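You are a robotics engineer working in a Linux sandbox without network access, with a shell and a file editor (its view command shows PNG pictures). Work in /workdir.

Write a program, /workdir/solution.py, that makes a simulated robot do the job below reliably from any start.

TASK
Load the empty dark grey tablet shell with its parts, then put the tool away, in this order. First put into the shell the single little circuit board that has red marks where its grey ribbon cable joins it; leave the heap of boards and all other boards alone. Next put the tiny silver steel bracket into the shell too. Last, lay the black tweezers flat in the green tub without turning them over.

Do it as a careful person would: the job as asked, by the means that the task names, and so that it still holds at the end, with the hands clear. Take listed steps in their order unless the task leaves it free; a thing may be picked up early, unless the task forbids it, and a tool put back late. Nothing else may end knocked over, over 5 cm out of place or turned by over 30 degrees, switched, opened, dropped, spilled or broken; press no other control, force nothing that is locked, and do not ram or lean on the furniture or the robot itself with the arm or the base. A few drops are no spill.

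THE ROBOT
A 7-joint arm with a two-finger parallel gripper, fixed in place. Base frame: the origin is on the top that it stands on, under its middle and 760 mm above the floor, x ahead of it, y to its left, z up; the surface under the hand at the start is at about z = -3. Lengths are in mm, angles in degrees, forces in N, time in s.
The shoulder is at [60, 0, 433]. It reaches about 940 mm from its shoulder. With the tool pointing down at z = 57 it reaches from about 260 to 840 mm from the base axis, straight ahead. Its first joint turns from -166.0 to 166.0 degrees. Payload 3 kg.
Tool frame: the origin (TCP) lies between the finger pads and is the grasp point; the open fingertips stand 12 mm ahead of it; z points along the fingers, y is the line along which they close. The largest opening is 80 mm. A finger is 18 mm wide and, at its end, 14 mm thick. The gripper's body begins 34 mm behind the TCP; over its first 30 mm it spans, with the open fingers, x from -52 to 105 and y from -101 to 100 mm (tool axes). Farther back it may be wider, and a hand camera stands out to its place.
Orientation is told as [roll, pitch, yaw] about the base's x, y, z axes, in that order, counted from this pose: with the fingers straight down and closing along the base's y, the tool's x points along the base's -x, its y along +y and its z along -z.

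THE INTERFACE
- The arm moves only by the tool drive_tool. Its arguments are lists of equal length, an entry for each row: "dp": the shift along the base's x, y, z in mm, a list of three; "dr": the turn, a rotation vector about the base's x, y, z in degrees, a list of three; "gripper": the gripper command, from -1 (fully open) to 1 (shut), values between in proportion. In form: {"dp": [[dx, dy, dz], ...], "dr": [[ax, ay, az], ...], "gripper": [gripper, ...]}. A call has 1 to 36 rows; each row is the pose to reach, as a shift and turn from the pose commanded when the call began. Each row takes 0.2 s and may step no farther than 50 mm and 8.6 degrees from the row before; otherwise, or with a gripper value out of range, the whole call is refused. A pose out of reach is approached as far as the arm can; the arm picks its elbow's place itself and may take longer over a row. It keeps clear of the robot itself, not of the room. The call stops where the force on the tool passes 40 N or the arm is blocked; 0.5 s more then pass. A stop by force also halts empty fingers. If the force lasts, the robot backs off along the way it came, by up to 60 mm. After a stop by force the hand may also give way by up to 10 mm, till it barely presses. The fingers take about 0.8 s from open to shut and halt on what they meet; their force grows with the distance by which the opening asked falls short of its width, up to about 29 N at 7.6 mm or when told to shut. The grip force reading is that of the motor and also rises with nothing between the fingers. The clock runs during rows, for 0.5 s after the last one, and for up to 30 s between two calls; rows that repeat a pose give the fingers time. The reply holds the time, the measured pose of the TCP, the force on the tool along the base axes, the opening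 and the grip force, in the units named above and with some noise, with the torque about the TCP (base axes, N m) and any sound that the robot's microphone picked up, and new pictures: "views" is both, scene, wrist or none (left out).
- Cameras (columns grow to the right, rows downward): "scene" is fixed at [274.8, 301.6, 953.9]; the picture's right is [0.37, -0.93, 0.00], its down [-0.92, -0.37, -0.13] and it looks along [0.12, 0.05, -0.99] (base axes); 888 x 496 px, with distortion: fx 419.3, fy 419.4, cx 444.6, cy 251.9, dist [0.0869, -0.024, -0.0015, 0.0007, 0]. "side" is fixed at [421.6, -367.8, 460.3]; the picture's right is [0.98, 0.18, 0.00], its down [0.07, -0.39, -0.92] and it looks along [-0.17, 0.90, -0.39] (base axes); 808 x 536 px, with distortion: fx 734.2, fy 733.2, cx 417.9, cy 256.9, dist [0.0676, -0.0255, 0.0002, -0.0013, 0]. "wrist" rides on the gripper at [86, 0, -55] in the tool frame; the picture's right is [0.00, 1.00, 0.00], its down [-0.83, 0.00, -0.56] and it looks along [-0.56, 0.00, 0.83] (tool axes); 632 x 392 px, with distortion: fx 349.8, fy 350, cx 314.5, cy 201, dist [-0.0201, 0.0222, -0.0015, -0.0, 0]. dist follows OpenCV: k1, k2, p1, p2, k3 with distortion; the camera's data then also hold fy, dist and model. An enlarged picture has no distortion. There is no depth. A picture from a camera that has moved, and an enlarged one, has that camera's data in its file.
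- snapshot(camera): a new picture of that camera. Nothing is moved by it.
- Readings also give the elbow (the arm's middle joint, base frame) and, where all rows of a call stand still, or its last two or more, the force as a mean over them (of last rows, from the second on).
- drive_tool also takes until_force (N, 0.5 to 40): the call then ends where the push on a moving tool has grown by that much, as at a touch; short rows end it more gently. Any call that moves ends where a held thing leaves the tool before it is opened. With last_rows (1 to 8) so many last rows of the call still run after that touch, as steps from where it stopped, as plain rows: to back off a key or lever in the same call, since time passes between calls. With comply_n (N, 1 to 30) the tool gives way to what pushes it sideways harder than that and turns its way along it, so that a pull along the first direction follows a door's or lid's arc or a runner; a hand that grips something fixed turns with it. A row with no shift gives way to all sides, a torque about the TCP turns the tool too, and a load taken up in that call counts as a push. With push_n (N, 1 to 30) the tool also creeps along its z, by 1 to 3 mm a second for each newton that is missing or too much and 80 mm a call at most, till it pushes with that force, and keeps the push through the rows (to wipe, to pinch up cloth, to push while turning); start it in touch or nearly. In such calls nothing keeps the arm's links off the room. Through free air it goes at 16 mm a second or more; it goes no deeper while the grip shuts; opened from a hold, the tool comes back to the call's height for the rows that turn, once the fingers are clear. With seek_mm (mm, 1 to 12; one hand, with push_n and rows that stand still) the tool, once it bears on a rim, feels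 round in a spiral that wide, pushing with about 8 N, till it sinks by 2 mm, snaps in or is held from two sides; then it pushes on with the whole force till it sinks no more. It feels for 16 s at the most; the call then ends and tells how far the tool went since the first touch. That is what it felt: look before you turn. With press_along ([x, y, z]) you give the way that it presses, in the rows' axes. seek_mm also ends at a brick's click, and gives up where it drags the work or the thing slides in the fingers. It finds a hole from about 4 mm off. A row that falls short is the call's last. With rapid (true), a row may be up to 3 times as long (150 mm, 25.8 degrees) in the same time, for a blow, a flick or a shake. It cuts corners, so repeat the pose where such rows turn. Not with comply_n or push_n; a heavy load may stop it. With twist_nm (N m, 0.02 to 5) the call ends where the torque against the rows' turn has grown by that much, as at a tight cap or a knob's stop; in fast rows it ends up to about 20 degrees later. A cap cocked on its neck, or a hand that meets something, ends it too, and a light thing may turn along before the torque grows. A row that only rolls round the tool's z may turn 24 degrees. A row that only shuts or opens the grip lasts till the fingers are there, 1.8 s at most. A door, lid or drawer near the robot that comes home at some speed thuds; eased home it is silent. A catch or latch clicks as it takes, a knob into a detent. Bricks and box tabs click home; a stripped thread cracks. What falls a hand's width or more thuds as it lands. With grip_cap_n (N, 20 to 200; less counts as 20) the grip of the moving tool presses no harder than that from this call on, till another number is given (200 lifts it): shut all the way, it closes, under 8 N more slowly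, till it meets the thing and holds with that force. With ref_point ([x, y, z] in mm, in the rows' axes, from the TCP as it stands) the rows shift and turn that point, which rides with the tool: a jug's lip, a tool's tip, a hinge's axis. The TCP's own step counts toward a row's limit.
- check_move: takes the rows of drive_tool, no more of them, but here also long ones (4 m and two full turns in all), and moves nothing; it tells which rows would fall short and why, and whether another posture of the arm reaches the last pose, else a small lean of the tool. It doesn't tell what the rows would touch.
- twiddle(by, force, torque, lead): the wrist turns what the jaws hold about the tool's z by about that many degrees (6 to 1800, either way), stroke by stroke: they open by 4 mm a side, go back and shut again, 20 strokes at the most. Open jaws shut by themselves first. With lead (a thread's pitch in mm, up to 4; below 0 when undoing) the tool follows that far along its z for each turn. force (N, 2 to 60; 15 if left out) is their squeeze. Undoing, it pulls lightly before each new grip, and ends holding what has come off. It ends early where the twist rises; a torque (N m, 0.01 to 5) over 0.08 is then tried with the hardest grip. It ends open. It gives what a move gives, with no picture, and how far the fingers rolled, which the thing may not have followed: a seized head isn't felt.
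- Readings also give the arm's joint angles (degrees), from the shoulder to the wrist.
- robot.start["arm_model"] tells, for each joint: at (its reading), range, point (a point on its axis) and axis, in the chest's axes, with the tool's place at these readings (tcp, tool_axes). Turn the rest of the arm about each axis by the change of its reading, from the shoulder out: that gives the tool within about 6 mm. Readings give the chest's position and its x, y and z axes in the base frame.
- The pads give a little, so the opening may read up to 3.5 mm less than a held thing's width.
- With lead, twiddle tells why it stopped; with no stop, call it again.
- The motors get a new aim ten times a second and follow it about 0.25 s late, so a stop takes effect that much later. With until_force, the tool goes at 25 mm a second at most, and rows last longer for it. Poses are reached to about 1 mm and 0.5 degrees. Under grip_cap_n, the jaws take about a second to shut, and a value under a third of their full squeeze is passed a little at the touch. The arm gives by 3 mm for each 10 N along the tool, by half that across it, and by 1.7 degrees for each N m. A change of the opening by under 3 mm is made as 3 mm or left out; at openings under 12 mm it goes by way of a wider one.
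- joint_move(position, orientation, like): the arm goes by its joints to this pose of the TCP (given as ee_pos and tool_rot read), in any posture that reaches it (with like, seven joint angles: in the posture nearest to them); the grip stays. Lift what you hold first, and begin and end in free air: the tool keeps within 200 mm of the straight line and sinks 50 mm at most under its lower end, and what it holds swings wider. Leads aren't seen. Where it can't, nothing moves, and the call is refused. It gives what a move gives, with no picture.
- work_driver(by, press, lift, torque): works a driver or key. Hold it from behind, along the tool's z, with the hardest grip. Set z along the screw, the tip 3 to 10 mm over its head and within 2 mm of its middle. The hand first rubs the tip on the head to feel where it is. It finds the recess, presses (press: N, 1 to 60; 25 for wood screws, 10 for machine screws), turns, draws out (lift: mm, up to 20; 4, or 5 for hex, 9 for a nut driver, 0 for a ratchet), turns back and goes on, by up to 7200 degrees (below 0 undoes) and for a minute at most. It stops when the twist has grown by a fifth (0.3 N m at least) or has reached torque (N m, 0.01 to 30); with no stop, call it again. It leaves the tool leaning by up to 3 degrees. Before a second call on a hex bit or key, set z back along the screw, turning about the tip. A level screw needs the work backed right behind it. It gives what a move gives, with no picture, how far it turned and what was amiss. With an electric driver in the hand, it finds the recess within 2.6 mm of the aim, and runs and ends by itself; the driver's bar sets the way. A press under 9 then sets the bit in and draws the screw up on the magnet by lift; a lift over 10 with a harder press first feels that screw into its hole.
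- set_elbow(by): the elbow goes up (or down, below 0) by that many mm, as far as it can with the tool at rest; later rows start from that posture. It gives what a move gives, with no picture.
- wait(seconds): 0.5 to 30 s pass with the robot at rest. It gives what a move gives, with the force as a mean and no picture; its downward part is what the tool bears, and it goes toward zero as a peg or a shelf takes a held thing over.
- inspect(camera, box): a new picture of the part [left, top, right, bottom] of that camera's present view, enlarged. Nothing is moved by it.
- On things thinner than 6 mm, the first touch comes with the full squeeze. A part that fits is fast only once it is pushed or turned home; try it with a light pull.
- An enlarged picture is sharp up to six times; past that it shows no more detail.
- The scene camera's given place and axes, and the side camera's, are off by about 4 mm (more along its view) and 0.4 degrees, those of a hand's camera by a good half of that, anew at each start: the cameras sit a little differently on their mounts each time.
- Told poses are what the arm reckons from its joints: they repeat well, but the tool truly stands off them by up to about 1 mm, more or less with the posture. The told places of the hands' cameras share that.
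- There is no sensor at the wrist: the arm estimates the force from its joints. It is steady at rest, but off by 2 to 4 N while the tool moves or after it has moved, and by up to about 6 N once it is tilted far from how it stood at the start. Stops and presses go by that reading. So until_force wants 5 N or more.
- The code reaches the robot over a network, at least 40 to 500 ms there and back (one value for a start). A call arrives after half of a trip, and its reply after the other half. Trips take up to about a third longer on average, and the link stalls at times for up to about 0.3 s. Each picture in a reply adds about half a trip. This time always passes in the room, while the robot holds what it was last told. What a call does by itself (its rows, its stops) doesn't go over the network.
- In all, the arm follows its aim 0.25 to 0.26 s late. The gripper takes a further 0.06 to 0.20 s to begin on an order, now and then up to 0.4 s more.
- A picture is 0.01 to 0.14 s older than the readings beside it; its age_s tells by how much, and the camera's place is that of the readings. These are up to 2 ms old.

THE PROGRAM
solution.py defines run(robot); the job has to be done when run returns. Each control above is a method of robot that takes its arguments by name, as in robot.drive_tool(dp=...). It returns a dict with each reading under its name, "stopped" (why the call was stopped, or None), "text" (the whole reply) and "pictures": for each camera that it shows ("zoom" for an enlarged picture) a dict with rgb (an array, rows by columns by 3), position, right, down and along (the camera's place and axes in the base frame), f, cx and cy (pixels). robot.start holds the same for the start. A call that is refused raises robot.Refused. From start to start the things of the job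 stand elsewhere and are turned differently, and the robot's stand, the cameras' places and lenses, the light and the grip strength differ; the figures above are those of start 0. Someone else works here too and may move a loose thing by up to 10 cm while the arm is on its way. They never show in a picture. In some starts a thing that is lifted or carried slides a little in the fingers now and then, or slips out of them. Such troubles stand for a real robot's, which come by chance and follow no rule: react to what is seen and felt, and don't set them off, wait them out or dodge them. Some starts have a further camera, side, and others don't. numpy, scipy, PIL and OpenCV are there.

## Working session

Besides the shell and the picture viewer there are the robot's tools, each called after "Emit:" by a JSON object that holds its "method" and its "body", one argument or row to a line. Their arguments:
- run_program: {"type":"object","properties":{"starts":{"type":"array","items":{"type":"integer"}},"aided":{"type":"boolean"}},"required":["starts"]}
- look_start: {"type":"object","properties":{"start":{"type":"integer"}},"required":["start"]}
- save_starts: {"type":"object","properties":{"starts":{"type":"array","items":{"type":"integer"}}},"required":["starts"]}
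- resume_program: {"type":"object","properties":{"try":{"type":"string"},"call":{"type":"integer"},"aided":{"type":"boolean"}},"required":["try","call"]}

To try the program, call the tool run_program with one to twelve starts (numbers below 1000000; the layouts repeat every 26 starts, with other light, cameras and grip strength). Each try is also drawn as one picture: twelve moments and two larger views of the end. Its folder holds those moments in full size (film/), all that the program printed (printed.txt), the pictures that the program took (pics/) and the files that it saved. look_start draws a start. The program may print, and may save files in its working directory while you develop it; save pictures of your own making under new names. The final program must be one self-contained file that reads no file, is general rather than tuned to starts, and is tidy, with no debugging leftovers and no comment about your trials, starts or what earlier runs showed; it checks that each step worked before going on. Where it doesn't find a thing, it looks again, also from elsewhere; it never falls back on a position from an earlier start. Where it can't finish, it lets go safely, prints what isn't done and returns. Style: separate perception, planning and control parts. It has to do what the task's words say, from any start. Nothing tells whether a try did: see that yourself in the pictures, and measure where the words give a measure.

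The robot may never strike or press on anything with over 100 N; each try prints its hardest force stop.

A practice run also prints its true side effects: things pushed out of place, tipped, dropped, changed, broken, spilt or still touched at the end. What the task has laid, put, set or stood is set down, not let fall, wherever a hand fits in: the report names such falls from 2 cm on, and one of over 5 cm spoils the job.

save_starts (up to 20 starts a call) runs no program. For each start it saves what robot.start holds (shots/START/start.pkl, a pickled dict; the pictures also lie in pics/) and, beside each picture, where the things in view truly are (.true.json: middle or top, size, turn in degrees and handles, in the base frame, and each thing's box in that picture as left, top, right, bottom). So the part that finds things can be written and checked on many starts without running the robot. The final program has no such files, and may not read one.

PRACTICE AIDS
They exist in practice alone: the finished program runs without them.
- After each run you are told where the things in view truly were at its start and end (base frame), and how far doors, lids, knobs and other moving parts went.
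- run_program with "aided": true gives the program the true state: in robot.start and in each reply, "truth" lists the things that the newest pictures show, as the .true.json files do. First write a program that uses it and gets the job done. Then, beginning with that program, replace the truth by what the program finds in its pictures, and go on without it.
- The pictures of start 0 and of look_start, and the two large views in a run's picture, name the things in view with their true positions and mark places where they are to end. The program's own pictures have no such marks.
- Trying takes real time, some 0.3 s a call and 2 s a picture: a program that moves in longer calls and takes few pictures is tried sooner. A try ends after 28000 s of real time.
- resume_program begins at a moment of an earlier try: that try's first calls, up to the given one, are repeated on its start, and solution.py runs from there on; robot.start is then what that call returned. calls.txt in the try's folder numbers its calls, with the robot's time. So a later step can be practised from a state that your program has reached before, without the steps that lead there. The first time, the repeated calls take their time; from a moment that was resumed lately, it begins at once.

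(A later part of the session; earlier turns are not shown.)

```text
truly, at the end (base frame, mm): returned board middle [257.0, 536.0, 5.0], turned -53.0 degrees; tablet shell middle [273.0, 498.0, 5.0], turned 16.0 degrees; steel bracket middle [261.0, 464.0, 5.0], turned 126.0 degrees; tweezers middle [428.0, 501.0, 6.0], turned 90.0 degrees; green pass tub inside top [430.0, 500.0, 2.0], turned 180.0 degrees; ribbon cable middle [284.0, 499.0, 4.0], turned to 0.6 degrees (shut 0.0, open 120.0); foam sheet middle [218.0, 429.0, 0.0], its own corners [[314.0, 581.0, 1.0], [127.0, 561.0, 1.0], [121.0, 276.0, -2.0], [308.0, 297.0, -2.0]], 100% lying open; ribbon cable middle [324.0, 447.0, 4.0], turned to -0.6 degrees (shut 0.0, open 120.0); green pass tub middle [430.0, 500.0, 18.0], turned 180.0 degrees; tweezer leg middle [431.0, 500.0, 6.0], turned to -0.0 degrees (shut 0.0, open 3.0); strap snap middle [119.0, 598.0, 11.0], turned 44.0 degrees; wrist strap middle [92.0, 571.0, 11.0], its own corners [[114.0, 595.0, 1.0], [117.0, 593.0, 1.0], [116.0, 592.0, 22.0], [114.0, 595.0, 22.0]], 17% lying open; sponge middle [270.0, 699.0, 16.0]; charging board middle [17.0, 481.0, 1.0], turned 142.0 degrees; charging board middle [-5.0, 477.0, 13.0], turned 128.0 degrees; charging board middle [7.0, 522.0, 2.0], turned 125.0 degrees
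truly, parts that move: emergency stop slides from 0 (shut) to 6 (open) mm: 0 at the start, 0 to 0 on the way, 0 at the end; ribbon cable turns from 0 (shut) to 120 (open) degrees: -0.6 at the start, -0.6 to -0.6 on the way, -0.6 at the end; ribbon cable turns from 0 (shut) to 120 (open) degrees: -0.6 at the start, -0.6 to -0.6 on the way, -0.6 at the end; belt speed dial turns from 0 (shut) to 90 (open) degrees: 0 at the start, 0 to 0 on the way, 0 at the end; ribbon cable turns from 0 (shut) to 120 (open) degrees: 0.6 at the start, 0.6 to 0.6 on the way, 0.6 at the end; ribbon cable turns from 0 (shut) to 120 (open) degrees: 0.6 at the start, 0.6 to 0.6 on the way, 0.6 at the end; ribbon cable turns from 0 (shut) to 120 (open) degrees: 4.4 at the start, 4 to 4.6 on the way, 4 at the end; ribbon cable turns from 0 (shut) to 120 (open) degrees: 8.2 at the start, 8.2 to 9 on the way, 9 at the end
Done: board into the shell.
Done: bracket into the shell.
Done: tweezers into the tub.

start 218: the program ran to its end; ended at 219 s after 98 calls; force stops 0; side effects: none; picture: runs/046_start218/film.png
truly, at the start (base frame, mm): returned board middle [417.0, 601.0, 34.0], turned -45.0 degrees; tablet shell middle [258.0, 431.0, 5.0], turned 137.0 degrees; steel bracket middle [393.0, 560.0, 34.0], turned -180.0 degrees; tweezers middle [559.0, 470.0, 4.0], turned 87.0 degrees; green pass tub inside top [375.0, 332.0, 2.0], turned 135.0 degrees; emergency stop middle [554.0, 109.0, 86.0], slid to 0.0 (shut 0.0, open 6.0); green pass tub middle [375.0, 332.0, 18.0], turned 135.0 degrees; belt stop button middle [617.0, 55.0, 62.0], slid to -0.0 (shut 0.0, open 4.0); belt speed dial middle [563.0, 18.0, 65.0], turned to 0.0 degrees (shut 0.0, open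 90.0); screw shaker middle [668.0, 336.0, 15.0], turned 155.0 degrees; belt start button middle [652.0, 20.0, 62.0], slid to -0.0 (shut 0.0, open 4.0); tweezer leg middle [562.0, 468.0, 4.0], turned to -0.0 degrees (shut 0.0, open 3.0); belt mains switch middle [607.0, -25.0, 65.0], turned to 90.0 degrees (shut 0.0, open 90.0); ribbon cable middle [495.0, 523.0, 21.0], turned to 8.1 degrees (shut 0.0, open 120.0); ribbon cable middle [449.0, 569.0, 31.0], turned to 4.4 degrees (shut 0.0, open 120.0); ribbon cable middle [388.0, -73.0, 3.0], turned to -0.6 degrees (shut 0.0, open 120.0)
truly, at the end (base frame, mm): returned board middle [275.0, 472.0, 5.0], turned -113.0 degrees; tablet shell middle [258.0, 431.0, 5.0], turned 137.0 degrees; steel bracket middle [216.0, 431.0, 5.0], turned -123.0 degrees; tweezers middle [375.0, 333.0, 6.0], turned 44.0 degrees; green pass tub inside top [375.0, 332.0, 2.0], turned 135.0 degrees; ribbon cable middle [257.0, 430.0, 4.0], turned to 0.6 degrees (shut 0.0, open 120.0); ribbon cable middle [230.0, 370.0, 5.0], turned to -2.7 degrees (shut 0.0, open 120.0); foam sheet middle [174.0, 432.0, 0.0], its own corners [[351.0, 472.0, 1.0], [203.0, 590.0, 1.0], [-2.0, 393.0, -2.0], [145.0, 275.0, -2.0]], 100% lying open; green pass tub middle [375.0, 332.0, 18.0], turned 135.0 degrees; tweezer leg middle [375.0, 329.0, 6.0], turned to -0.0 degrees (shut 0.0, open 3.0); strap snap middle [224.0, 622.0, 11.0], turned -1.0 degrees; wrist strap middle [186.0, 622.0, 11.0], its own corners [[219.0, 624.0, 1.0], [218.0, 620.0, 1.0], [218.0, 620.0, 22.0], [218.0, 624.0, 22.0]], 17% lying open; sponge middle [402.0, 586.0, 16.0]; charging board middle [69.0, 611.0, 1.0], turned 97.0 degrees; charging board middle [51.0, 624.0, 13.0], turned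 83.0 degrees; charging board middle [91.0, 647.0, 2.0], turned 80.0 degrees
truly, parts that move: emergency stop slides from 0 (shut) to 6 (open) mm: 0 at the start, 0 to 0 on the way, 0 at the end; belt stop button slides from 0 (shut) to 4 (open) mm: -0 at the start, -0 to -0 on the way, -0 at the end; belt speed dial turns from 0 (shut) to 90 (open) degrees: 0 at the start, 0 to 0 on the way, 0 at the end; belt start button slides from 0 (shut) to 4 (open) mm: -0 at the start, -0 to -0 on the way, -0 at the end; tweezer leg turns from 0 (shut) to 3 (open) degrees: -0 at the start, -0 to 2.8 on the way, -0 at the end; belt mains switch turns from 0 (shut) to 90 (open) degrees: 90 at the start, 90 to 90 on the way, 90 at the end; ribbon cable turns from 0 (shut) to 120 (open) degrees: 8.1 at the start, 8.1 to 8.9 on the way, 8.9 at the end; ribbon cable turns from 0 (shut) to 120 (open) degrees: 4.4 at the start, 3.7 to 4.5 on the way, 3.8 at the end
Done: board into the shell.
Done: bracket into the shell.
Done: tweezers into the tub.

start 219: the program ran to its end; ended at 204 s after 88 calls; force stops 0; side effects: none; picture: runs/046_start219/film.png
truly, at the start (base frame, mm): returned board middle [-20.0, -730.0, 34.0], turned 90.0 degrees; tablet shell middle [215.0, -764.0, 5.0], turned 92.0 degrees; steel bracket middle [17.0, -731.0, 34.0], turned 49.0 degrees; tweezers middle [174.0, -370.0, 4.0], turned 85.0 degrees; green pass tub inside top [200.0, -570.0, 2.0], turned -90.0 degrees; emergency stop middle [231.0, -285.0, 86.0], slid to 0.0 (shut 0.0, open 6.0); green pass tub middle [200.0, -570.0, 18.0], turned -90.0 degrees; tweezer leg middle [177.0, -372.0, 4.0], turned to -0.0 degrees (shut 0.0, open 3.0); belt speed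 dial middle [289.0, -215.0, 65.0], turned to 0.0 degrees (shut 0.0, open 90.0); belt stop button middle [225.0, -203.0, 62.0], slid to -0.0 (shut 0.0, open 4.0); screw shaker middle [-10.0, -365.0, 15.0], turned -70.0 degrees; ribbon cable middle [-20.0, -619.0, 21.0], turned to 8.2 degrees (shut 0.0, open 120.0); ribbon cable middle [-20.0, -684.0, 31.0], turned to 4.4 degrees (shut 0.0, open 120.0); belt start button middle [225.0, -153.0, 62.0], slid to -0.0 (shut 0.0, open 4.0); belt mains switch middle [289.0, -153.0, 65.0], turned to 90.0 degrees (shut 0.0, open 90.0); sponge middle [0.0, -730.0, 16.0]
truly, at the end (base frame, mm): returned board middle [178.0, -759.0, 5.0], turned -19.0 degrees; tablet shell middle [215.0, -763.0, 5.0], turned 92.0 degrees; steel bracket middle [241.0, -737.0, 5.0], turned 11.0 degrees; tweezers middle [197.0, -568.0, 6.0], turned 0.0 degrees; green pass tub inside top [200.0, -570.0, 2.0], turned -90.0 degrees; ribbon cable middle [222.0, -773.0, 4.0], turned to 0.6 degrees (shut 0.0, open 120.0); foam sheet middle [271.0, -783.0, 0.0], its own corners [[118.0, -686.0, 1.0], [139.0, -873.0, 1.0], [424.0, -879.0, -2.0], [403.0, -692.0, -2.0]], 100% lying open; ribbon cable middle [284.0, -795.0, 4.0], turned to -0.6 degrees (shut 0.0, open 120.0); green pass tub middle [200.0, -570.0, 18.0], turned -90.0 degrees; tweezer leg middle [196.0, -571.0, 6.0], turned to -0.0 degrees (shut 0.0, open 3.0); strap snap middle [102.0, -881.0, 11.0], turned 134.0 degrees; wrist strap middle [128.0, -909.0, 11.0], its own corners [[104.0, -886.0, 1.0], [107.0, -884.0, 1.0], [107.0, -884.0, 22.0], [104.0, -887.0, 22.0]], 17% lying open; sponge middle [0.0, -730.0, 16.0]; charging board middle [219.0, -983.0, 1.0], turned -128.0 degrees; charging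 board middle [223.0, -1006.0, 13.0], turned -142.0 degrees; charging board middle [178.0, -993.0, 2.0], turned -145.0 degrees
truly, parts that move: emergency stop slides from 0 (shut) to 6 (open) mm: 0 at the start, 0 to 0 on the way, 0 at the end; tweezer leg turns from 0 (shut) to 3 (open) degrees: -0 at the start, -0 to 2.8 on the way, -0 at the end; belt speed dial turns from 0 (shut) to 90 (open) degrees: 0 at the start, 0 to 0 on the way, 0 at the end; belt stop button slides from 0 (shut) to 4 (open) mm: -0 at the start, -0 to -0 on the way, -0 at the end; ribbon cable turns from 0 (shut) to 120 (open) degrees: 8.2 at the start, 8.2 to 8.9 on the way, 8.9 at the end; ribbon cable turns from 0 (shut) to 120 (open) degrees: 4.4 at the start, 4.3 to 4.5 on the way, 4.3 at the end; belt start button slides from 0 (shut) to 4 (open) mm: -0 at the start, -0 to -0 on the way, -0 at the end; belt mains switch turns from 0 (shut) to 90 (open) degrees: 90 at the start, 90 to 90 on the way, 90 at the end
Done: board into the shell.
Done: bracket into the shell.
Done: tweezers into the tub.
```

View /workdir/runs/046_start211/film.png

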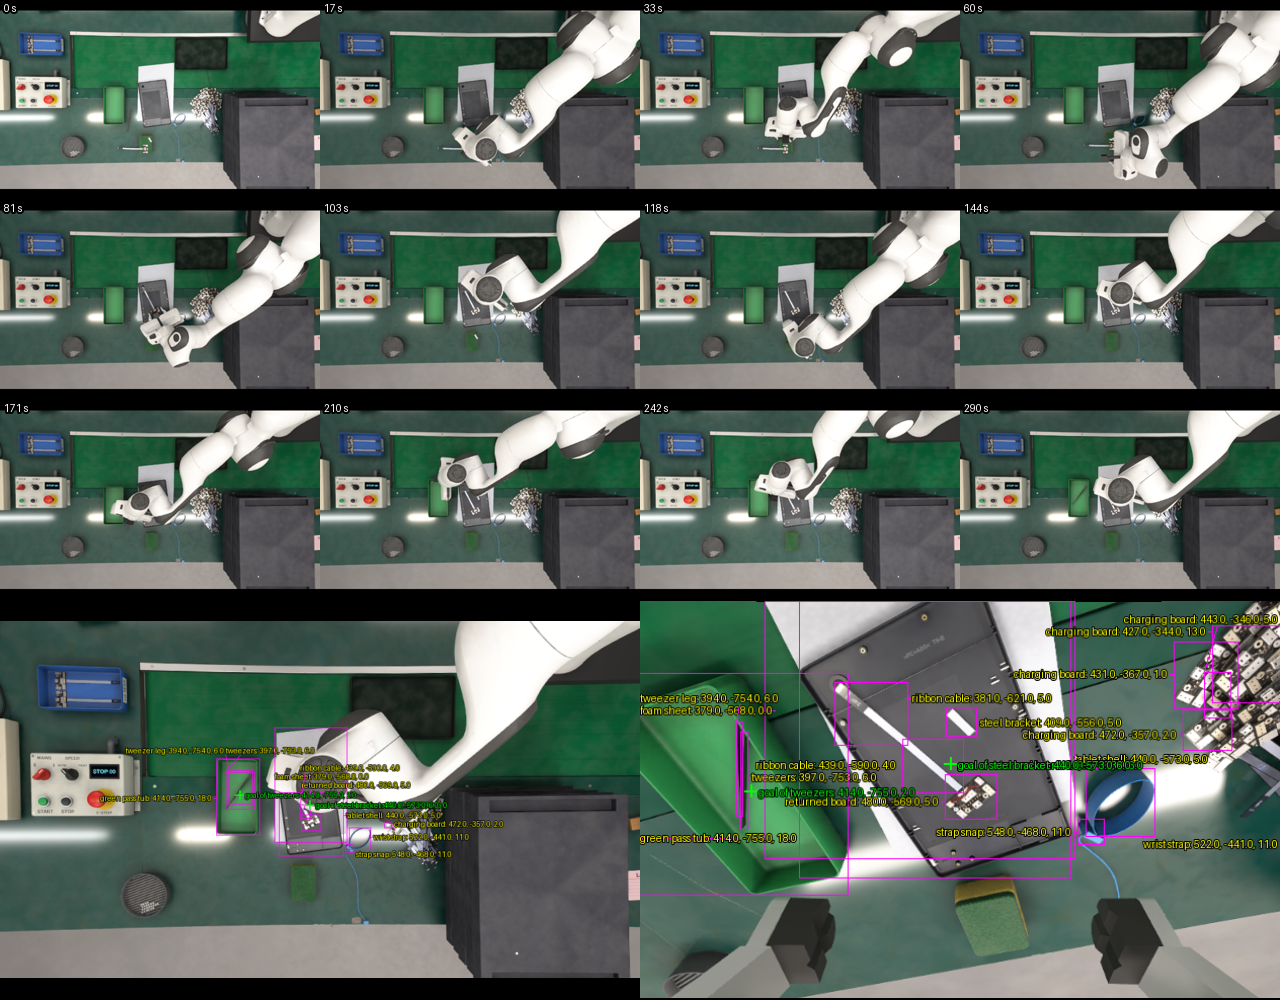

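View /workdir/runs/046_start212/film.png

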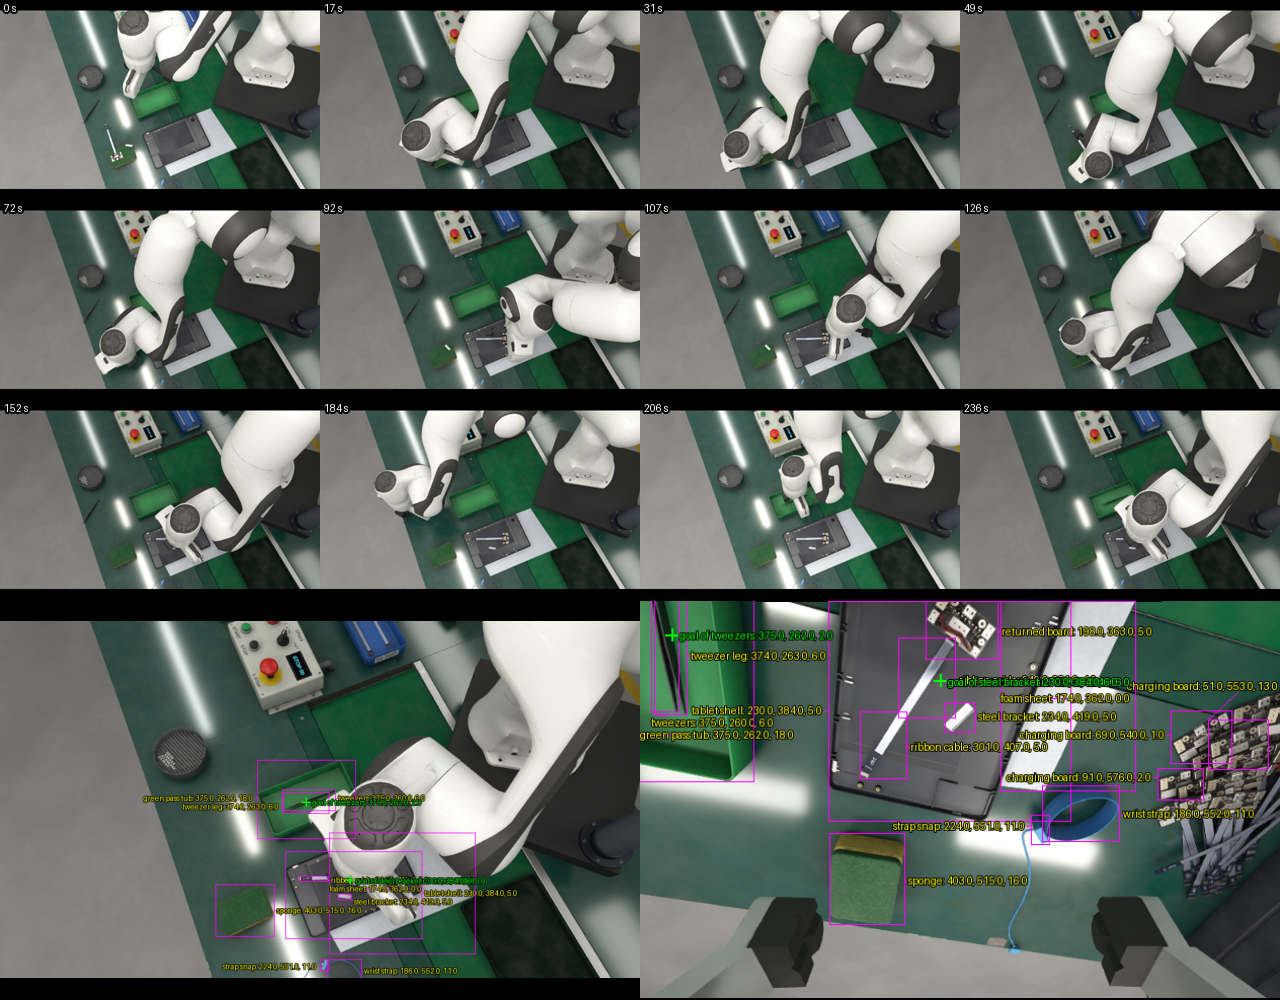

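Emit:
{"method": "run_program", "body": {
  "starts": [220,221,222,223,224,225,226,227,228,229,230,231]
}}

```text
start 220: the program ran to its end; ended at 254 s after 99 calls; force stops 0; side effects: none; picture: runs/047_start220/film.png
truly, at the start (base frame, mm): returned board middle [-20.0, -730.0, 34.0], turned 90.0 degrees; tablet shell middle [274.0, -779.0, 6.0], turned -88.0 degrees; steel bracket middle [38.0, -710.0, 34.0], turned 173.0 degrees; tweezers middle [137.0, -410.0, 4.0], turned 105.0 degrees; green pass tub inside top [200.0, -570.0, 2.0], turned -90.0 degrees; emergency stop middle [231.0, -285.0, 86.0], slid to 0.0 (shut 0.0, open 6.0); belt speed dial middle [289.0, -215.0, 65.0], turned to 0.0 degrees (shut 0.0, open 90.0); ribbon cable middle [477.0, -274.0, 3.0], turned to -0.6 degrees (shut 0.0, open 120.0); ribbon cable middle [523.0, -274.0, 3.0], turned to -0.6 degrees (shut 0.0, open 120.0); blue test tub middle [500.0, -225.0, 18.0], turned 0.0 degrees; belt mains switch middle [289.0, -153.0, 65.0], turned to 90.0 degrees (shut 0.0, open 90.0); ribbon cable middle [477.0, -208.0, 3.0], turned to 0.6 degrees (shut 0.0, open 120.0); belt stop button middle [225.0, -203.0, 62.0], slid to -0.0 (shut 0.0, open 4.0); ribbon cable middle [523.0, -208.0, 3.0], turned to 0.6 degrees (shut 0.0, open 120.0); charging board middle [477.0, -162.0, 4.0], turned -90.0 degrees; belt start button middle [225.0, -153.0, 62.0], slid to -0.0 (shut 0.0, open 4.0)
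truly, at the end (base frame, mm): returned board middle [232.0, -760.0, 5.0], turned -18.0 degrees; tablet shell middle [274.0, -779.0, 5.0], turned -88.0 degrees; steel bracket middle [297.0, -744.0, 5.0], turned -176.0 degrees; tweezers middle [201.0, -571.0, 6.0], turned -180.0 degrees; green pass tub inside top [200.0, -570.0, 2.0], turned -90.0 degrees; ribbon cable middle [276.0, -775.0, 4.0], turned to 0.6 degrees (shut 0.0, open 120.0); foam sheet middle [271.0, -783.0, 0.0], its own corners [[118.0, -686.0, 1.0], [139.0, -873.0, 1.0], [424.0, -879.0, -2.0], [403.0, -692.0, -2.0]], 100% lying open; ribbon cable middle [339.0, -795.0, 5.0], turned to -2.7 degrees (shut 0.0, open 120.0); green pass tub middle [200.0, -570.0, 18.0], turned -90.0 degrees; tweezer leg middle [203.0, -568.0, 6.0], turned to -0.0 degrees (shut 0.0, open 3.0); wrist strap middle [128.0, -909.0, 11.0], its own corners [[104.0, -886.0, 1.0], [107.0, -884.0, 1.0], [107.0, -884.0, 22.0], [104.0, -887.0, 22.0]], 17% lying open; strap snap middle [102.0, -881.0, 11.0], turned 134.0 degrees; charging board middle [219.0, -983.0, 1.0], turned -128.0 degrees; sponge middle [0.0, -729.0, 16.0]; charging board middle [223.0, -1006.0, 13.0], turned -142.0 degrees; charging board middle [207.0, -1004.0, 5.0], turned -138.0 degrees
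truly, parts that move: emergency stop slides from 0 (shut) to 6 (open) mm: 0 at the start, 0 to 0 on the way, 0 at the end; belt speed dial turns from 0 (shut) to 90 (open) degrees: 0 at the start, 0 to 0 on the way, 0 at the end; ribbon cable turns from 0 (shut) to 120 (open) degrees: -0.6 at the start, -0.6 to -0.6 on the way, -0.6 at the end; ribbon cable turns from 0 (shut) to 120 (open) degrees: -0.6 at the start, -0.6 to -0.6 on the way, -0.6 at the end; belt mains switch turns from 0 (shut) to 90 (open) degrees: 90 at the start, 90 to 90 on the way, 90 at the end; ribbon cable turns from 0 (shut) to 120 (open) degrees: 0.6 at the start, 0.6 to 0.6 on the way, 0.6 at the end; belt stop button slides from 0 (shut) to 4 (open) mm: -0 at the start, -0 to -0 on the way, -0 at the end; ribbon cable turns from 0 (shut) to 120 (open) degrees: 0.6 at the start, 0.6 to 0.6 on the way, 0.6 at the end
Done: board into the shell.
Done: bracket into the shell.
Done: tweezers into the tub.

start 221: the program ran to its end; ended at 251 s after 112 calls; force stops 0; side effects: none; picture: runs/047_start221/film.png
truly, at the start (base frame, mm): returned board middle [170.0, 720.0, 34.0], turned 0.0 degrees; tablet shell middle [121.0, 426.0, 6.0], turned -178.0 degrees; steel bracket middle [170.0, 665.0, 34.0], turned 180.0 degrees; tweezers middle [426.0, 543.0, 4.0], turned 104.0 degrees; green pass tub inside top [330.0, 500.0, 2.0], turned -180.0 degrees; green pass tub middle [330.0, 500.0, 18.0], turned -180.0 degrees; foam sheet middle [117.0, 429.0, 0.0], its own corners [[214.0, 582.0, 1.0], [27.0, 561.0, 1.0], [21.0, 276.0, -2.0], [208.0, 297.0, -2.0]], 100% lying open; sponge middle [170.0, 700.0, 16.0]; ribbon cable middle [216.0, 720.0, 31.0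], turned to 4.4 degrees (shut 0.0, open 120.0); strap snap middle [19.0, 598.0, 11.0], turned 44.0 degrees; tweezer leg middle [429.0, 542.0, 4.0], turned to -0.0 degrees (shut 0.0, open 3.0); ribbon cable middle [281.0, 720.0, 21.0], turned to 8.2 degrees (shut 0.0, open 120.0); wrist strap middle [-9.0, 572.0, 11.0], its own corners [[14.0, 595.0, 1.0], [16.0, 593.0, 1.0], [16.0, 593.0, 22.0], [13.0, 595.0, 22.0]], 17% lying open; charging board middle [-83.0, 481.0, 1.0], turned 142.0 degrees; earth cord middle [3.0, 692.0, 2.0]; charging board middle [-93.0, 522.0, 2.0], turned 125.0 degrees
truly, at the end (base frame, mm): returned board middle [119.0, 468.0, 5.0], turned -68.0 degrees; tablet shell middle [121.0, 426.0, 5.0], turned -178.0 degrees; steel bracket middle [101.0, 404.0, 5.0], turned 121.0 degrees; tweezers middle [328.0, 498.0, 6.0], turned 90.0 degrees; green pass tub inside top [330.0, 500.0, 2.0], turned -180.0 degrees; ribbon cable middle [136.0, 425.0, 4.0], turned to 0.6 degrees (shut 0.0, open 120.0); foam sheet middle [117.0, 429.0, 0.0], its own corners [[214.0, 582.0, 1.0], [27.0, 561.0, 1.0], [21.0, 276.0, -2.0], [208.0, 297.0, -2.0]], 100% lying open; ribbon cable middle [161.0, 364.0, 5.0], turned to -2.8 degrees (shut 0.0, open 120.0); wrist strap middle [-9.0, 572.0, 11.0], its own corners [[14.0, 595.0, 1.0], [16.0, 593.0, 1.0], [16.0, 593.0, 22.0], [13.0, 595.0, 22.0]], 17% lying open; charging board middle [-83.0, 481.0, 1.0], turned 142.0 degrees; charging board middle [-105.0, 477.0, 13.0], turned 128.0 degrees; strap snap middle [19.0, 598.0, 11.0], turned 44.0 degrees; charging board middle [-114.0, 451.0, 3.0], turned 126.0 degrees; charging board middle [-104.0, 493.0, 5.0], turned 132.0 degrees; charging board middle [-125.0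, 486.0, 15.0], turned 120.0 degrees; charging board middle [-93.0, 522.0, 2.0], turned 125.0 degrees
truly, parts that move: ribbon cable turns from 0 (shut) to 120 (open) degrees: 4.4 at the start, 4.4 to 4.4 on the way, 4.4 at the end; tweezer leg turns from 0 (shut) to 3 (open) degrees: -0 at the start, -0 to 2.8 on the way, -0 at the end; ribbon cable turns from 0 (shut) to 120 (open) degrees: 8.2 at the start, 8.2 to 8.8 on the way, 8.8 at the end; emergency stop slides from 0 (shut) to 6 (open) mm: 0 at the start, 0 to 0 on the way, 0 at the end; ribbon cable turns from 0 (shut) to 120 (open) degrees: -8.6 at the start, -8.6 to -8.6 on the way, -8.6 at the end; ribbon cable turns from 0 (shut) to 120 (open) degrees: 4 at the start, 3.8 to 4 on the way, 3.8 at the end; ribbon cable turns from 0 (shut) to 120 (open) degrees: 9.1 at the start, 9.1 to 9.1 on the way, 9.1 at the end; ribbon cable turns from 0 (shut) to 120 (open) degrees: 14.1 at the start, 14.1 to 14.1 on the way, 14.1 at the end
Another attempt for the board: it slipped
Done: board into the shell.
Done: bracket into the shell.
Done: tweezers into the tub.

start 222: the program ran to its end; ended at 276 s after 106 calls; force stops 0; side effects: none; picture: runs/047_start222/film.png
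truly, at the start (base frame, mm): returned board middle [417.0, 601.0, 34.0], turned -45.0 degrees; tablet shell middle [180.0, 477.0, 5.0], turned -127.0 degrees; steel bracket middle [378.0, 562.0, 34.0], turned 135.0 degrees; tweezers middle [575.0, 426.0, 4.0], turned 54.0 degrees; green pass tub inside top [375.0, 332.0, 2.0], turned 135.0 degrees; green pass tub middle [375.0, 332.0, 18.0], turned 135.0 degrees; emergency stop middle [554.0, 109.0, 86.0], slid to 0.0 (shut 0.0, open 6.0); tweezer leg middle [577.0, 423.0, 4.0], turned to -0.0 degrees (shut 0.0, open 3.0); belt speed dial middle [563.0, 18.0, 65.0], turned to 0.0 degrees (shut 0.0, open 90.0); belt stop button middle [617.0, 55.0, 62.0], slid to -0.0 (shut 0.0, open 4.0); ribbon cable middle [495.0, 523.0, 21.0], turned to 8.2 degrees (shut 0.0, open 120.0); screw shaker middle [668.0, 336.0, 15.0], turned 155.0 degrees; ribbon cable middle [449.0, 569.0, 31.0], turned to 4.4 degrees (shut 0.0, open 120.0); foam sheet middle [174.0, 432.0, 0.0], its own corners [[351.0, 472.0, 1.0], [203.0, 590.0, 1.0], [-2.0, 393.0, -2.0], [145.0, 275.0, -2.0]], 100% lying open; belt start button middle [652.0, 20.0, 62.0], slid to -0.0 (shut 0.0, open 4.0); belt mains switch middle [607.0, -25.0, 65.0], turned to 90.0 degrees (shut 0.0, open 90.0)
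truly, at the end (base frame, mm): returned board middle [142.0, 504.0, 5.0], turned -21.0 degrees; tablet shell middle [180.0, 477.0, 5.0], turned -127.0 degrees; steel bracket middle [187.0, 447.0, 5.0], turned 144.0 degrees; tweezers middle [375.0, 332.0, 6.0], turned 45.0 degrees; green pass tub inside top [375.0, 332.0, 2.0], turned 135.0 degrees; foam sheet middle [174.0, 432.0, 0.0], its own corners [[351.0, 472.0, 1.0], [203.0, 590.0, 1.0], [-2.0, 393.0, -2.0], [145.0, 275.0, -2.0]], 100% lying open; ribbon cable middle [185.0, 487.0, 4.0], turned to 0.6 degrees (shut 0.0, open 120.0); ribbon cable middle [247.0, 464.0, 5.0], turned to -2.6 degrees (shut 0.0, open 120.0); wrist strap middle [186.0, 622.0, 11.0], its own corners [[219.0, 624.0, 1.0], [218.0, 620.0, 1.0], [218.0, 620.0, 22.0], [218.0, 624.0, 22.0]], 17% lying open; strap snap middle [224.0, 622.0, 11.0], turned -1.0 degrees; green pass tub middle [375.0, 332.0, 18.0], turned 135.0 degrees; tweezer leg middle [376.0, 329.0, 6.0], turned to -0.0 degrees (shut 0.0, open 3.0); charging board middle [69.0, 611.0, 1.0], turned 97.0 degrees; charging board middle [51.0, 624.0, 13.0], turned 83.0 degrees; charging board middle [63.0, 634.0, 5.0], turned 87.0 degrees; charging board middle [91.0, 647.0, 2.0], turned 80.0 degrees
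truly, parts that move: emergency stop slides from 0 (shut) to 6 (open) mm: 0 at the start, 0 to 0 on the way, 0 at the end; tweezer leg turns from 0 (shut) to 3 (open) degrees: -0 at the start, -0 to 2.8 on the way, -0 at the end; belt speed dial turns from 0 (shut) to 90 (open) degrees: 0 at the start, 0 to 0 on the way, 0 at the end; belt stop button slides from 0 (shut) to 4 (open) mm: -0 at the start, -0 to -0 on the way, -0 at the end; ribbon cable turns from 0 (shut) to 120 (open) degrees: 8.2 at the start, 8.2 to 8.9 on the way, 8.9 at the end; ribbon cable turns from 0 (shut) to 120 (open) degrees: 4.4 at the start, 3.8 to 4.4 on the way, 3.8 at the end; belt start button slides from 0 (shut) to 4 (open) mm: -0 at the start, -0 to -0 on the way, -0 at the end; belt mains switch turns from 0 (shut) to 90 (open) degrees: 90 at the start, 90 to 90 on the way, 90 at the end
Another attempt for the board: it slipped
Done: board into the shell.
Done: bracket into the shell.
Done: tweezers into the tub.

start 223: the program ran to its end; ended at 210 s after 88 calls; force stops 0; side effects: none; picture: runs/047_start223/film.png
truly, at the start (base frame, mm): returned board middle [270.0, 720.0, 34.0], turned 0.0 degrees; tablet shell middle [256.0, 495.0, 5.0], turned 19.0 degrees; steel bracket middle [246.0, 702.0, 34.0], turned -90.0 degrees; tweezers middle [633.0, 568.0, 4.0], turned 8.0 degrees; green pass tub inside top [430.0, 500.0, 2.0], turned 180.0 degrees; wrist strap middle [92.0, 571.0, 11.0], its own corners [[114.0, 595.0, 1.0], [117.0, 593.0, 1.0], [116.0, 592.0, 22.0], [114.0, 595.0, 22.0]], 17% lying open; strap snap middle [119.0, 598.0, 11.0], turned 44.0 degrees; foam sheet middle [218.0, 429.0, 0.0], its own corners [[314.0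, 581.0, 1.0], [127.0, 561.0, 1.0], [121.0, 276.0, -2.0], [308.0, 297.0, -2.0]], 100% lying open; charging board middle [17.0, 481.0, 1.0], turned 142.0 degrees; charging board middle [-5.0, 477.0, 13.0], turned 128.0 degrees; charging board middle [-11.0, 531.0, 17.0], turned 133.0 degrees; charging board middle [-20.0, 506.0, 19.0], turned 126.0 degrees; charging board middle [7.0, 522.0, 2.0], turned 125.0 degrees; charging board middle [-8.0, 522.0, 9.0], turned 129.0 degrees; charging board middle [-3.0, 493.0, 5.0], turned 132.0 degrees; charging board middle [-16.0, 499.0, 11.0], turned 122.0 degrees
truly, at the end (base frame, mm): returned board middle [242.0, 535.0, 5.0], turned -51.0 degrees; tablet shell middle [256.0, 495.0, 5.0], turned 19.0 degrees; steel bracket middle [243.0, 466.0, 5.0], turned -71.0 degrees; tweezers middle [429.0, 495.0, 6.0], turned -90.0 degrees; green pass tub inside top [430.0, 500.0, 2.0], turned 180.0 degrees; foam sheet middle [218.0, 429.0, 0.0], its own corners [[314.0, 581.0, 1.0], [127.0, 561.0, 1.0], [121.0, 276.0, -2.0], [308.0, 297.0, -2.0]], 100% lying open; ribbon cable middle [271.0, 499.0, 4.0], turned to 0.6 degrees (shut 0.0, open 120.0); ribbon cable middle [312.0, 448.0, 4.0], turned to -0.6 degrees (shut 0.0, open 120.0); wrist strap middle [92.0, 571.0, 11.0], its own corners [[114.0, 595.0, 1.0], [117.0, 593.0, 1.0], [116.0, 592.0, 22.0], [114.0, 595.0, 22.0]], 17% lying open; strap snap middle [119.0, 598.0, 11.0], turned 44.0 degrees; tweezer leg middle [426.0, 497.0, 6.0], turned to -0.0 degrees (shut 0.0, open 3.0); green pass tub middle [430.0, 500.0, 18.0], turned 180.0 degrees; charging board middle [17.0, 481.0, 1.0], turned 142.0 degrees; charging board middle [-5.0, 477.0, 13.0], turned 128.0 degrees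; charging board middle [7.0, 522.0, 2.0], turned 125.0 degrees; charging board middle [-3.0, 493.0, 5.0], turned 132.0 degrees
truly, parts that move: ribbon cable turns from 0 (shut) to 120 (open) degrees: 4.4 at the start, 4.1 to 4.5 on the way, 4.1 at the end; ribbon cable turns from 0 (shut) to 120 (open) degrees: 8.2 at the start, 8.2 to 8.7 on the way, 8.7 at the end; ribbon cable turns from 0 (shut) to 120 (open) degrees: -8.6 at the start, -8.6 to -8.6 on the way, -8.6 at the end; ribbon cable turns from 0 (shut) to 120 (open) degrees: 3.2 at the start, 3.2 to 3.2 on the way, 3.2 at the end; ribbon cable turns from 0 (shut) to 120 (open) degrees: 9.2 at the start, 9.2 to 9.2 on the way, 9.2 at the end; ribbon cable turns from 0 (shut) to 120 (open) degrees: 13.7 at the start, 13.7 to 13.7 on the way, 13.7 at the end; ribbon cable turns from 0 (shut) to 120 (open) degrees: 6 at the start, 6 to 6 on the way, 6 at the end; ribbon cable turns from 0 (shut) to 120 (open) degrees: 24 at the start, 24 to 24 on the way, 24 at the end
Done: board into the shell.
Done: bracket into the shell.
Done: tweezers into the tub.

start 224: the program ran to its end; ended at 196 s after 88 calls; force stops 0; side effects: none; picture: runs/047_start224/film.png
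truly, at the start (base frame, mm): returned board middle [488.0, 531.0, 34.0], turned -45.0 degrees; tablet shell middle [245.0, 357.0, 6.0], turned 137.0 degrees; steel bracket middle [484.0, 553.0, 34.0], turned 41.0 degrees; tweezers middle [588.0, 363.0, 4.0], turned 100.0 degrees; green pass tub inside top [445.0, 262.0, 2.0], turned 135.0 degrees; green pass tub middle [445.0, 262.0, 18.0], turned 135.0 degrees; tweezer leg middle [591.0, 362.0, 4.0], turned to -0.0 degrees (shut 0.0, open 3.0); ribbon cable middle [566.0, 452.0, 21.0], turned to 8.2 degrees (shut 0.0, open 120.0); ribbon cable middle [520.0, 498.0, 31.0], turned to 4.4 degrees (shut 0.0, open 120.0); sponge middle [474.0, 516.0, 16.0]; foam sheet middle [245.0, 362.0, 0.0], its own corners [[421.0, 401.0, 1.0], [274.0, 519.0, 1.0], [68.0, 322.0, -2.0], [216.0, 204.0, -2.0]], 100% lying open; emergency stop middle [625.0, 38.0, 86.0], slid to 0.0 (shut 0.0, open 6.0); screw shaker middle [739.0, 265.0, 15.0], turned 155.0 degrees; strap snap middle [294.0, 551.0, 11.0], turned -1.0 degrees; wrist strap middle [257.0, 552.0, 11.0], its own corners [[289.0, 553.0, 1.0], [289.0, 549.0, 1.0], [289.0, 549.0, 22.0], [289.0, 553.0, 22.0]], 17% lying open; earth cord middle [350.0, 629.0, 2.0]
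truly, at the end (base frame, mm): returned board middle [214.0, 327.0, 5.0], turned 27.0 degrees; tablet shell middle [245.0, 357.0, 5.0], turned 137.0 degrees; steel bracket middle [246.0, 392.0, 5.0], turned 46.0 degrees; tweezers middle [445.0, 263.0, 6.0], turned 45.0 degrees; ribbon cable middle [256.0, 348.0, 4.0], turned to 0.6 degrees (shut 0.0, open 120.0); foam sheet middle [245.0, 362.0, 0.0], its own corners [[421.0, 401.0, 1.0], [274.0, 519.0, 1.0], [68.0, 322.0, -2.0], [216.0, 204.0, -2.0]], 100% lying open; ribbon cable middle [314.0, 378.0, 5.0], turned to -3.7 degrees (shut 0.0, open 120.0); wrist strap middle [257.0, 552.0, 11.0], its own corners [[289.0, 553.0, 1.0], [289.0, 549.0, 1.0], [289.0, 549.0, 22.0], [289.0, 553.0, 22.0]], 17% lying open; strap snap middle [294.0, 551.0, 11.0], turned -1.0 degrees; charging board middle [140.0, 540.0, 1.0], turned 97.0 degrees; charging board middle [121.0, 553.0, 13.0], turned 83.0 degrees; charging board middle [134.0, 563.0, 5.0], turned 87.0 degrees; charging board middle [162.0, 576.0, 2.0], turned 80.0 degrees; green pass tub middle [445.0, 262.0, 18.0], turned 135.0 degrees; charging board middle [97.0, 541.0, 3.0], turned 81.0 degrees; charging board middle [132.0, 584.0, 19.0], turned 81.0 degrees
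truly, parts that move: tweezer leg turns from 0 (shut) to 3 (open) degrees: -0 at the start, -0 to 2.8 on the way, -0 at the end; ribbon cable turns from 0 (shut) to 120 (open) degrees: 8.2 at the start, 8.2 to 8.7 on the way, 8.7 at the end; ribbon cable turns from 0 (shut) to 120 (open) degrees: 4.4 at the start, 4.4 to 4.4 on the way, 4.4 at the end; emergency stop slides from 0 (shut) to 6 (open) mm: 0 at the start, 0 to 0 on the way, 0 at the end; ribbon cable turns from 0 (shut) to 120 (open) degrees: -8.6 at the start, -8.6 to -8.6 on the way, -8.6 at the end; ribbon cable turns from 0 (shut) to 120 (open) degrees: 4.4 at the start, 4.4 to 4.4 on the way, 4.4 at the end; ribbon cable turns from 0 (shut) to 120 (open) degrees: 4.3 at the start, 4.3 to 4.3 on the way, 4.3 at the end; ribbon cable turns from 0 (shut) to 120 (open) degrees: 9.3 at the start, 9.3 to 9.3 on the way, 9.3 at the end
Done: board into the shell.
Done: bracket into the shell.
Done: tweezers into the tub.

start 225: the program ran to its end; ended at 212 s after 93 calls; force stops 0; side effects: none; picture: runs/047_start225/film.png
truly, at the start (base frame, mm): returned board middle [346.0, 601.0, 34.0], turned -45.0 degrees; tablet shell middle [104.0, 428.0, 6.0], turned 137.0 degrees; steel bracket middle [342.0, 558.0, 34.0], turned 40.0 degrees; tweezers middle [481.0, 498.0, 4.0], turned -44.0 degrees; green pass tub inside top [304.0, 332.0, 2.0], turned 135.0 degrees; emergency stop middle [484.0, 109.0, 86.0], slid to 0.0 (shut 0.0, open 6.0); belt stop button middle [546.0, 55.0, 62.0], slid to -0.0 (shut 0.0, open 4.0); belt speed dial middle [492.0, 18.0, 65.0], turned to 0.0 degrees (shut 0.0, open 90.0); belt start button middle [581.0, 20.0, 62.0], slid to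 -0.0 (shut 0.0, open 4.0); screw shaker middle [598.0, 336.0, 15.0], turned 155.0 degrees; belt mains switch middle [536.0, -25.0, 65.0], turned to 90.0 degrees (shut 0.0, open 90.0); green pass tub middle [304.0, 332.0, 18.0], turned 135.0 degrees; test button middle [684.0, -72.0, 57.0], slid to -0.0 (shut 0.0, open 4.0); tweezer leg middle [478.0, 497.0, 4.0], turned to -0.0 degrees (shut 0.0, open 3.0); tester power switch middle [641.0, -115.0, 60.0], turned to 0.0 degrees (shut 0.0, open 90.0); ribbon cable middle [425.0, 523.0, 21.0], turned to 8.2 degrees (shut 0.0, open 120.0)
truly, at the end (base frame, mm): returned board middle [73.0, 396.0, 5.0], turned 26.0 degrees; tablet shell middle [104.0, 428.0, 5.0], turned 137.0 degrees; steel bracket middle [107.0, 461.0, 5.0], turned 47.0 degrees; tweezers middle [307.0, 329.0, 6.0], turned -136.0 degrees; green pass tub inside top [304.0, 332.0, 2.0], turned 135.0 degrees; ribbon cable middle [115.0, 416.0, 4.0], turned to 0.6 degrees (shut 0.0, open 120.0); foam sheet middle [103.0, 432.0, 0.0], its own corners [[280.0, 472.0, 1.0], [133.0, 590.0, 1.0], [-73.0, 393.0, -2.0], [74.0, 275.0, -2.0]], 100% lying open; ribbon cable middle [174.0, 445.0, 4.0], turned to -0.6 degrees (shut 0.0, open 120.0); wrist strap middle [115.0, 622.0, 11.0], its own corners [[148.0, 624.0, 1.0], [148.0, 620.0, 1.0], [148.0, 620.0, 22.0], [148.0, 624.0, 22.0]], 17% lying open; strap snap middle [153.0, 622.0, 11.0], turned -1.0 degrees; charging board middle [-1.0, 611.0, 1.0], turned 97.0 degrees; charging board middle [-20.0, 624.0, 13.0], turned 83.0 degrees; green pass tub middle [304.0, 332.0, 18.0], turned 135.0 degrees; charging board middle [-8.0, 634.0, 5.0], turned 87.0 degrees; charging board middle [20.0, 647.0, 2.0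], turned 80.0 degrees; tweezer leg middle [306.0, 333.0, 6.0], turned to -0.0 degrees (shut 0.0, open 3.0)
truly, parts that move: emergency stop slides from 0 (shut) to 6 (open) mm: 0 at the start, 0 to 0 on the way, 0 at the end; belt stop button slides from 0 (shut) to 4 (open) mm: -0 at the start, -0 to -0 on the way, -0 at the end; belt speed dial turns from 0 (shut) to 90 (open) degrees: 0 at the start, 0 to 0 on the way, 0 at the end; belt start button slides from 0 (shut) to 4 (open) mm: -0 at the start, -0 to -0 on the way, -0 at the end; belt mains switch turns from 0 (shut) to 90 (open) degrees: 90 at the start, 90 to 90 on the way, 90 at the end; test button slides from 0 (shut) to 4 (open) mm: -0 at the start, -0 to -0 on the way, -0 at the end; tweezer leg turns from 0 (shut) to 3 (open) degrees: -0 at the start, -0 to 2.8 on the way, -0 at the end; tester power switch turns from 0 (shut) to 90 (open) degrees: 0 at the start, 0 to 0 on the way, 0 at the end
Done: board into the shell.
Done: bracket into the shell.
Done: tweezers into the tub.

start 226: the program ran to its end; ended at 224 s after 89 calls; force stops 0; side effects: none; picture: runs/047_start226/film.png
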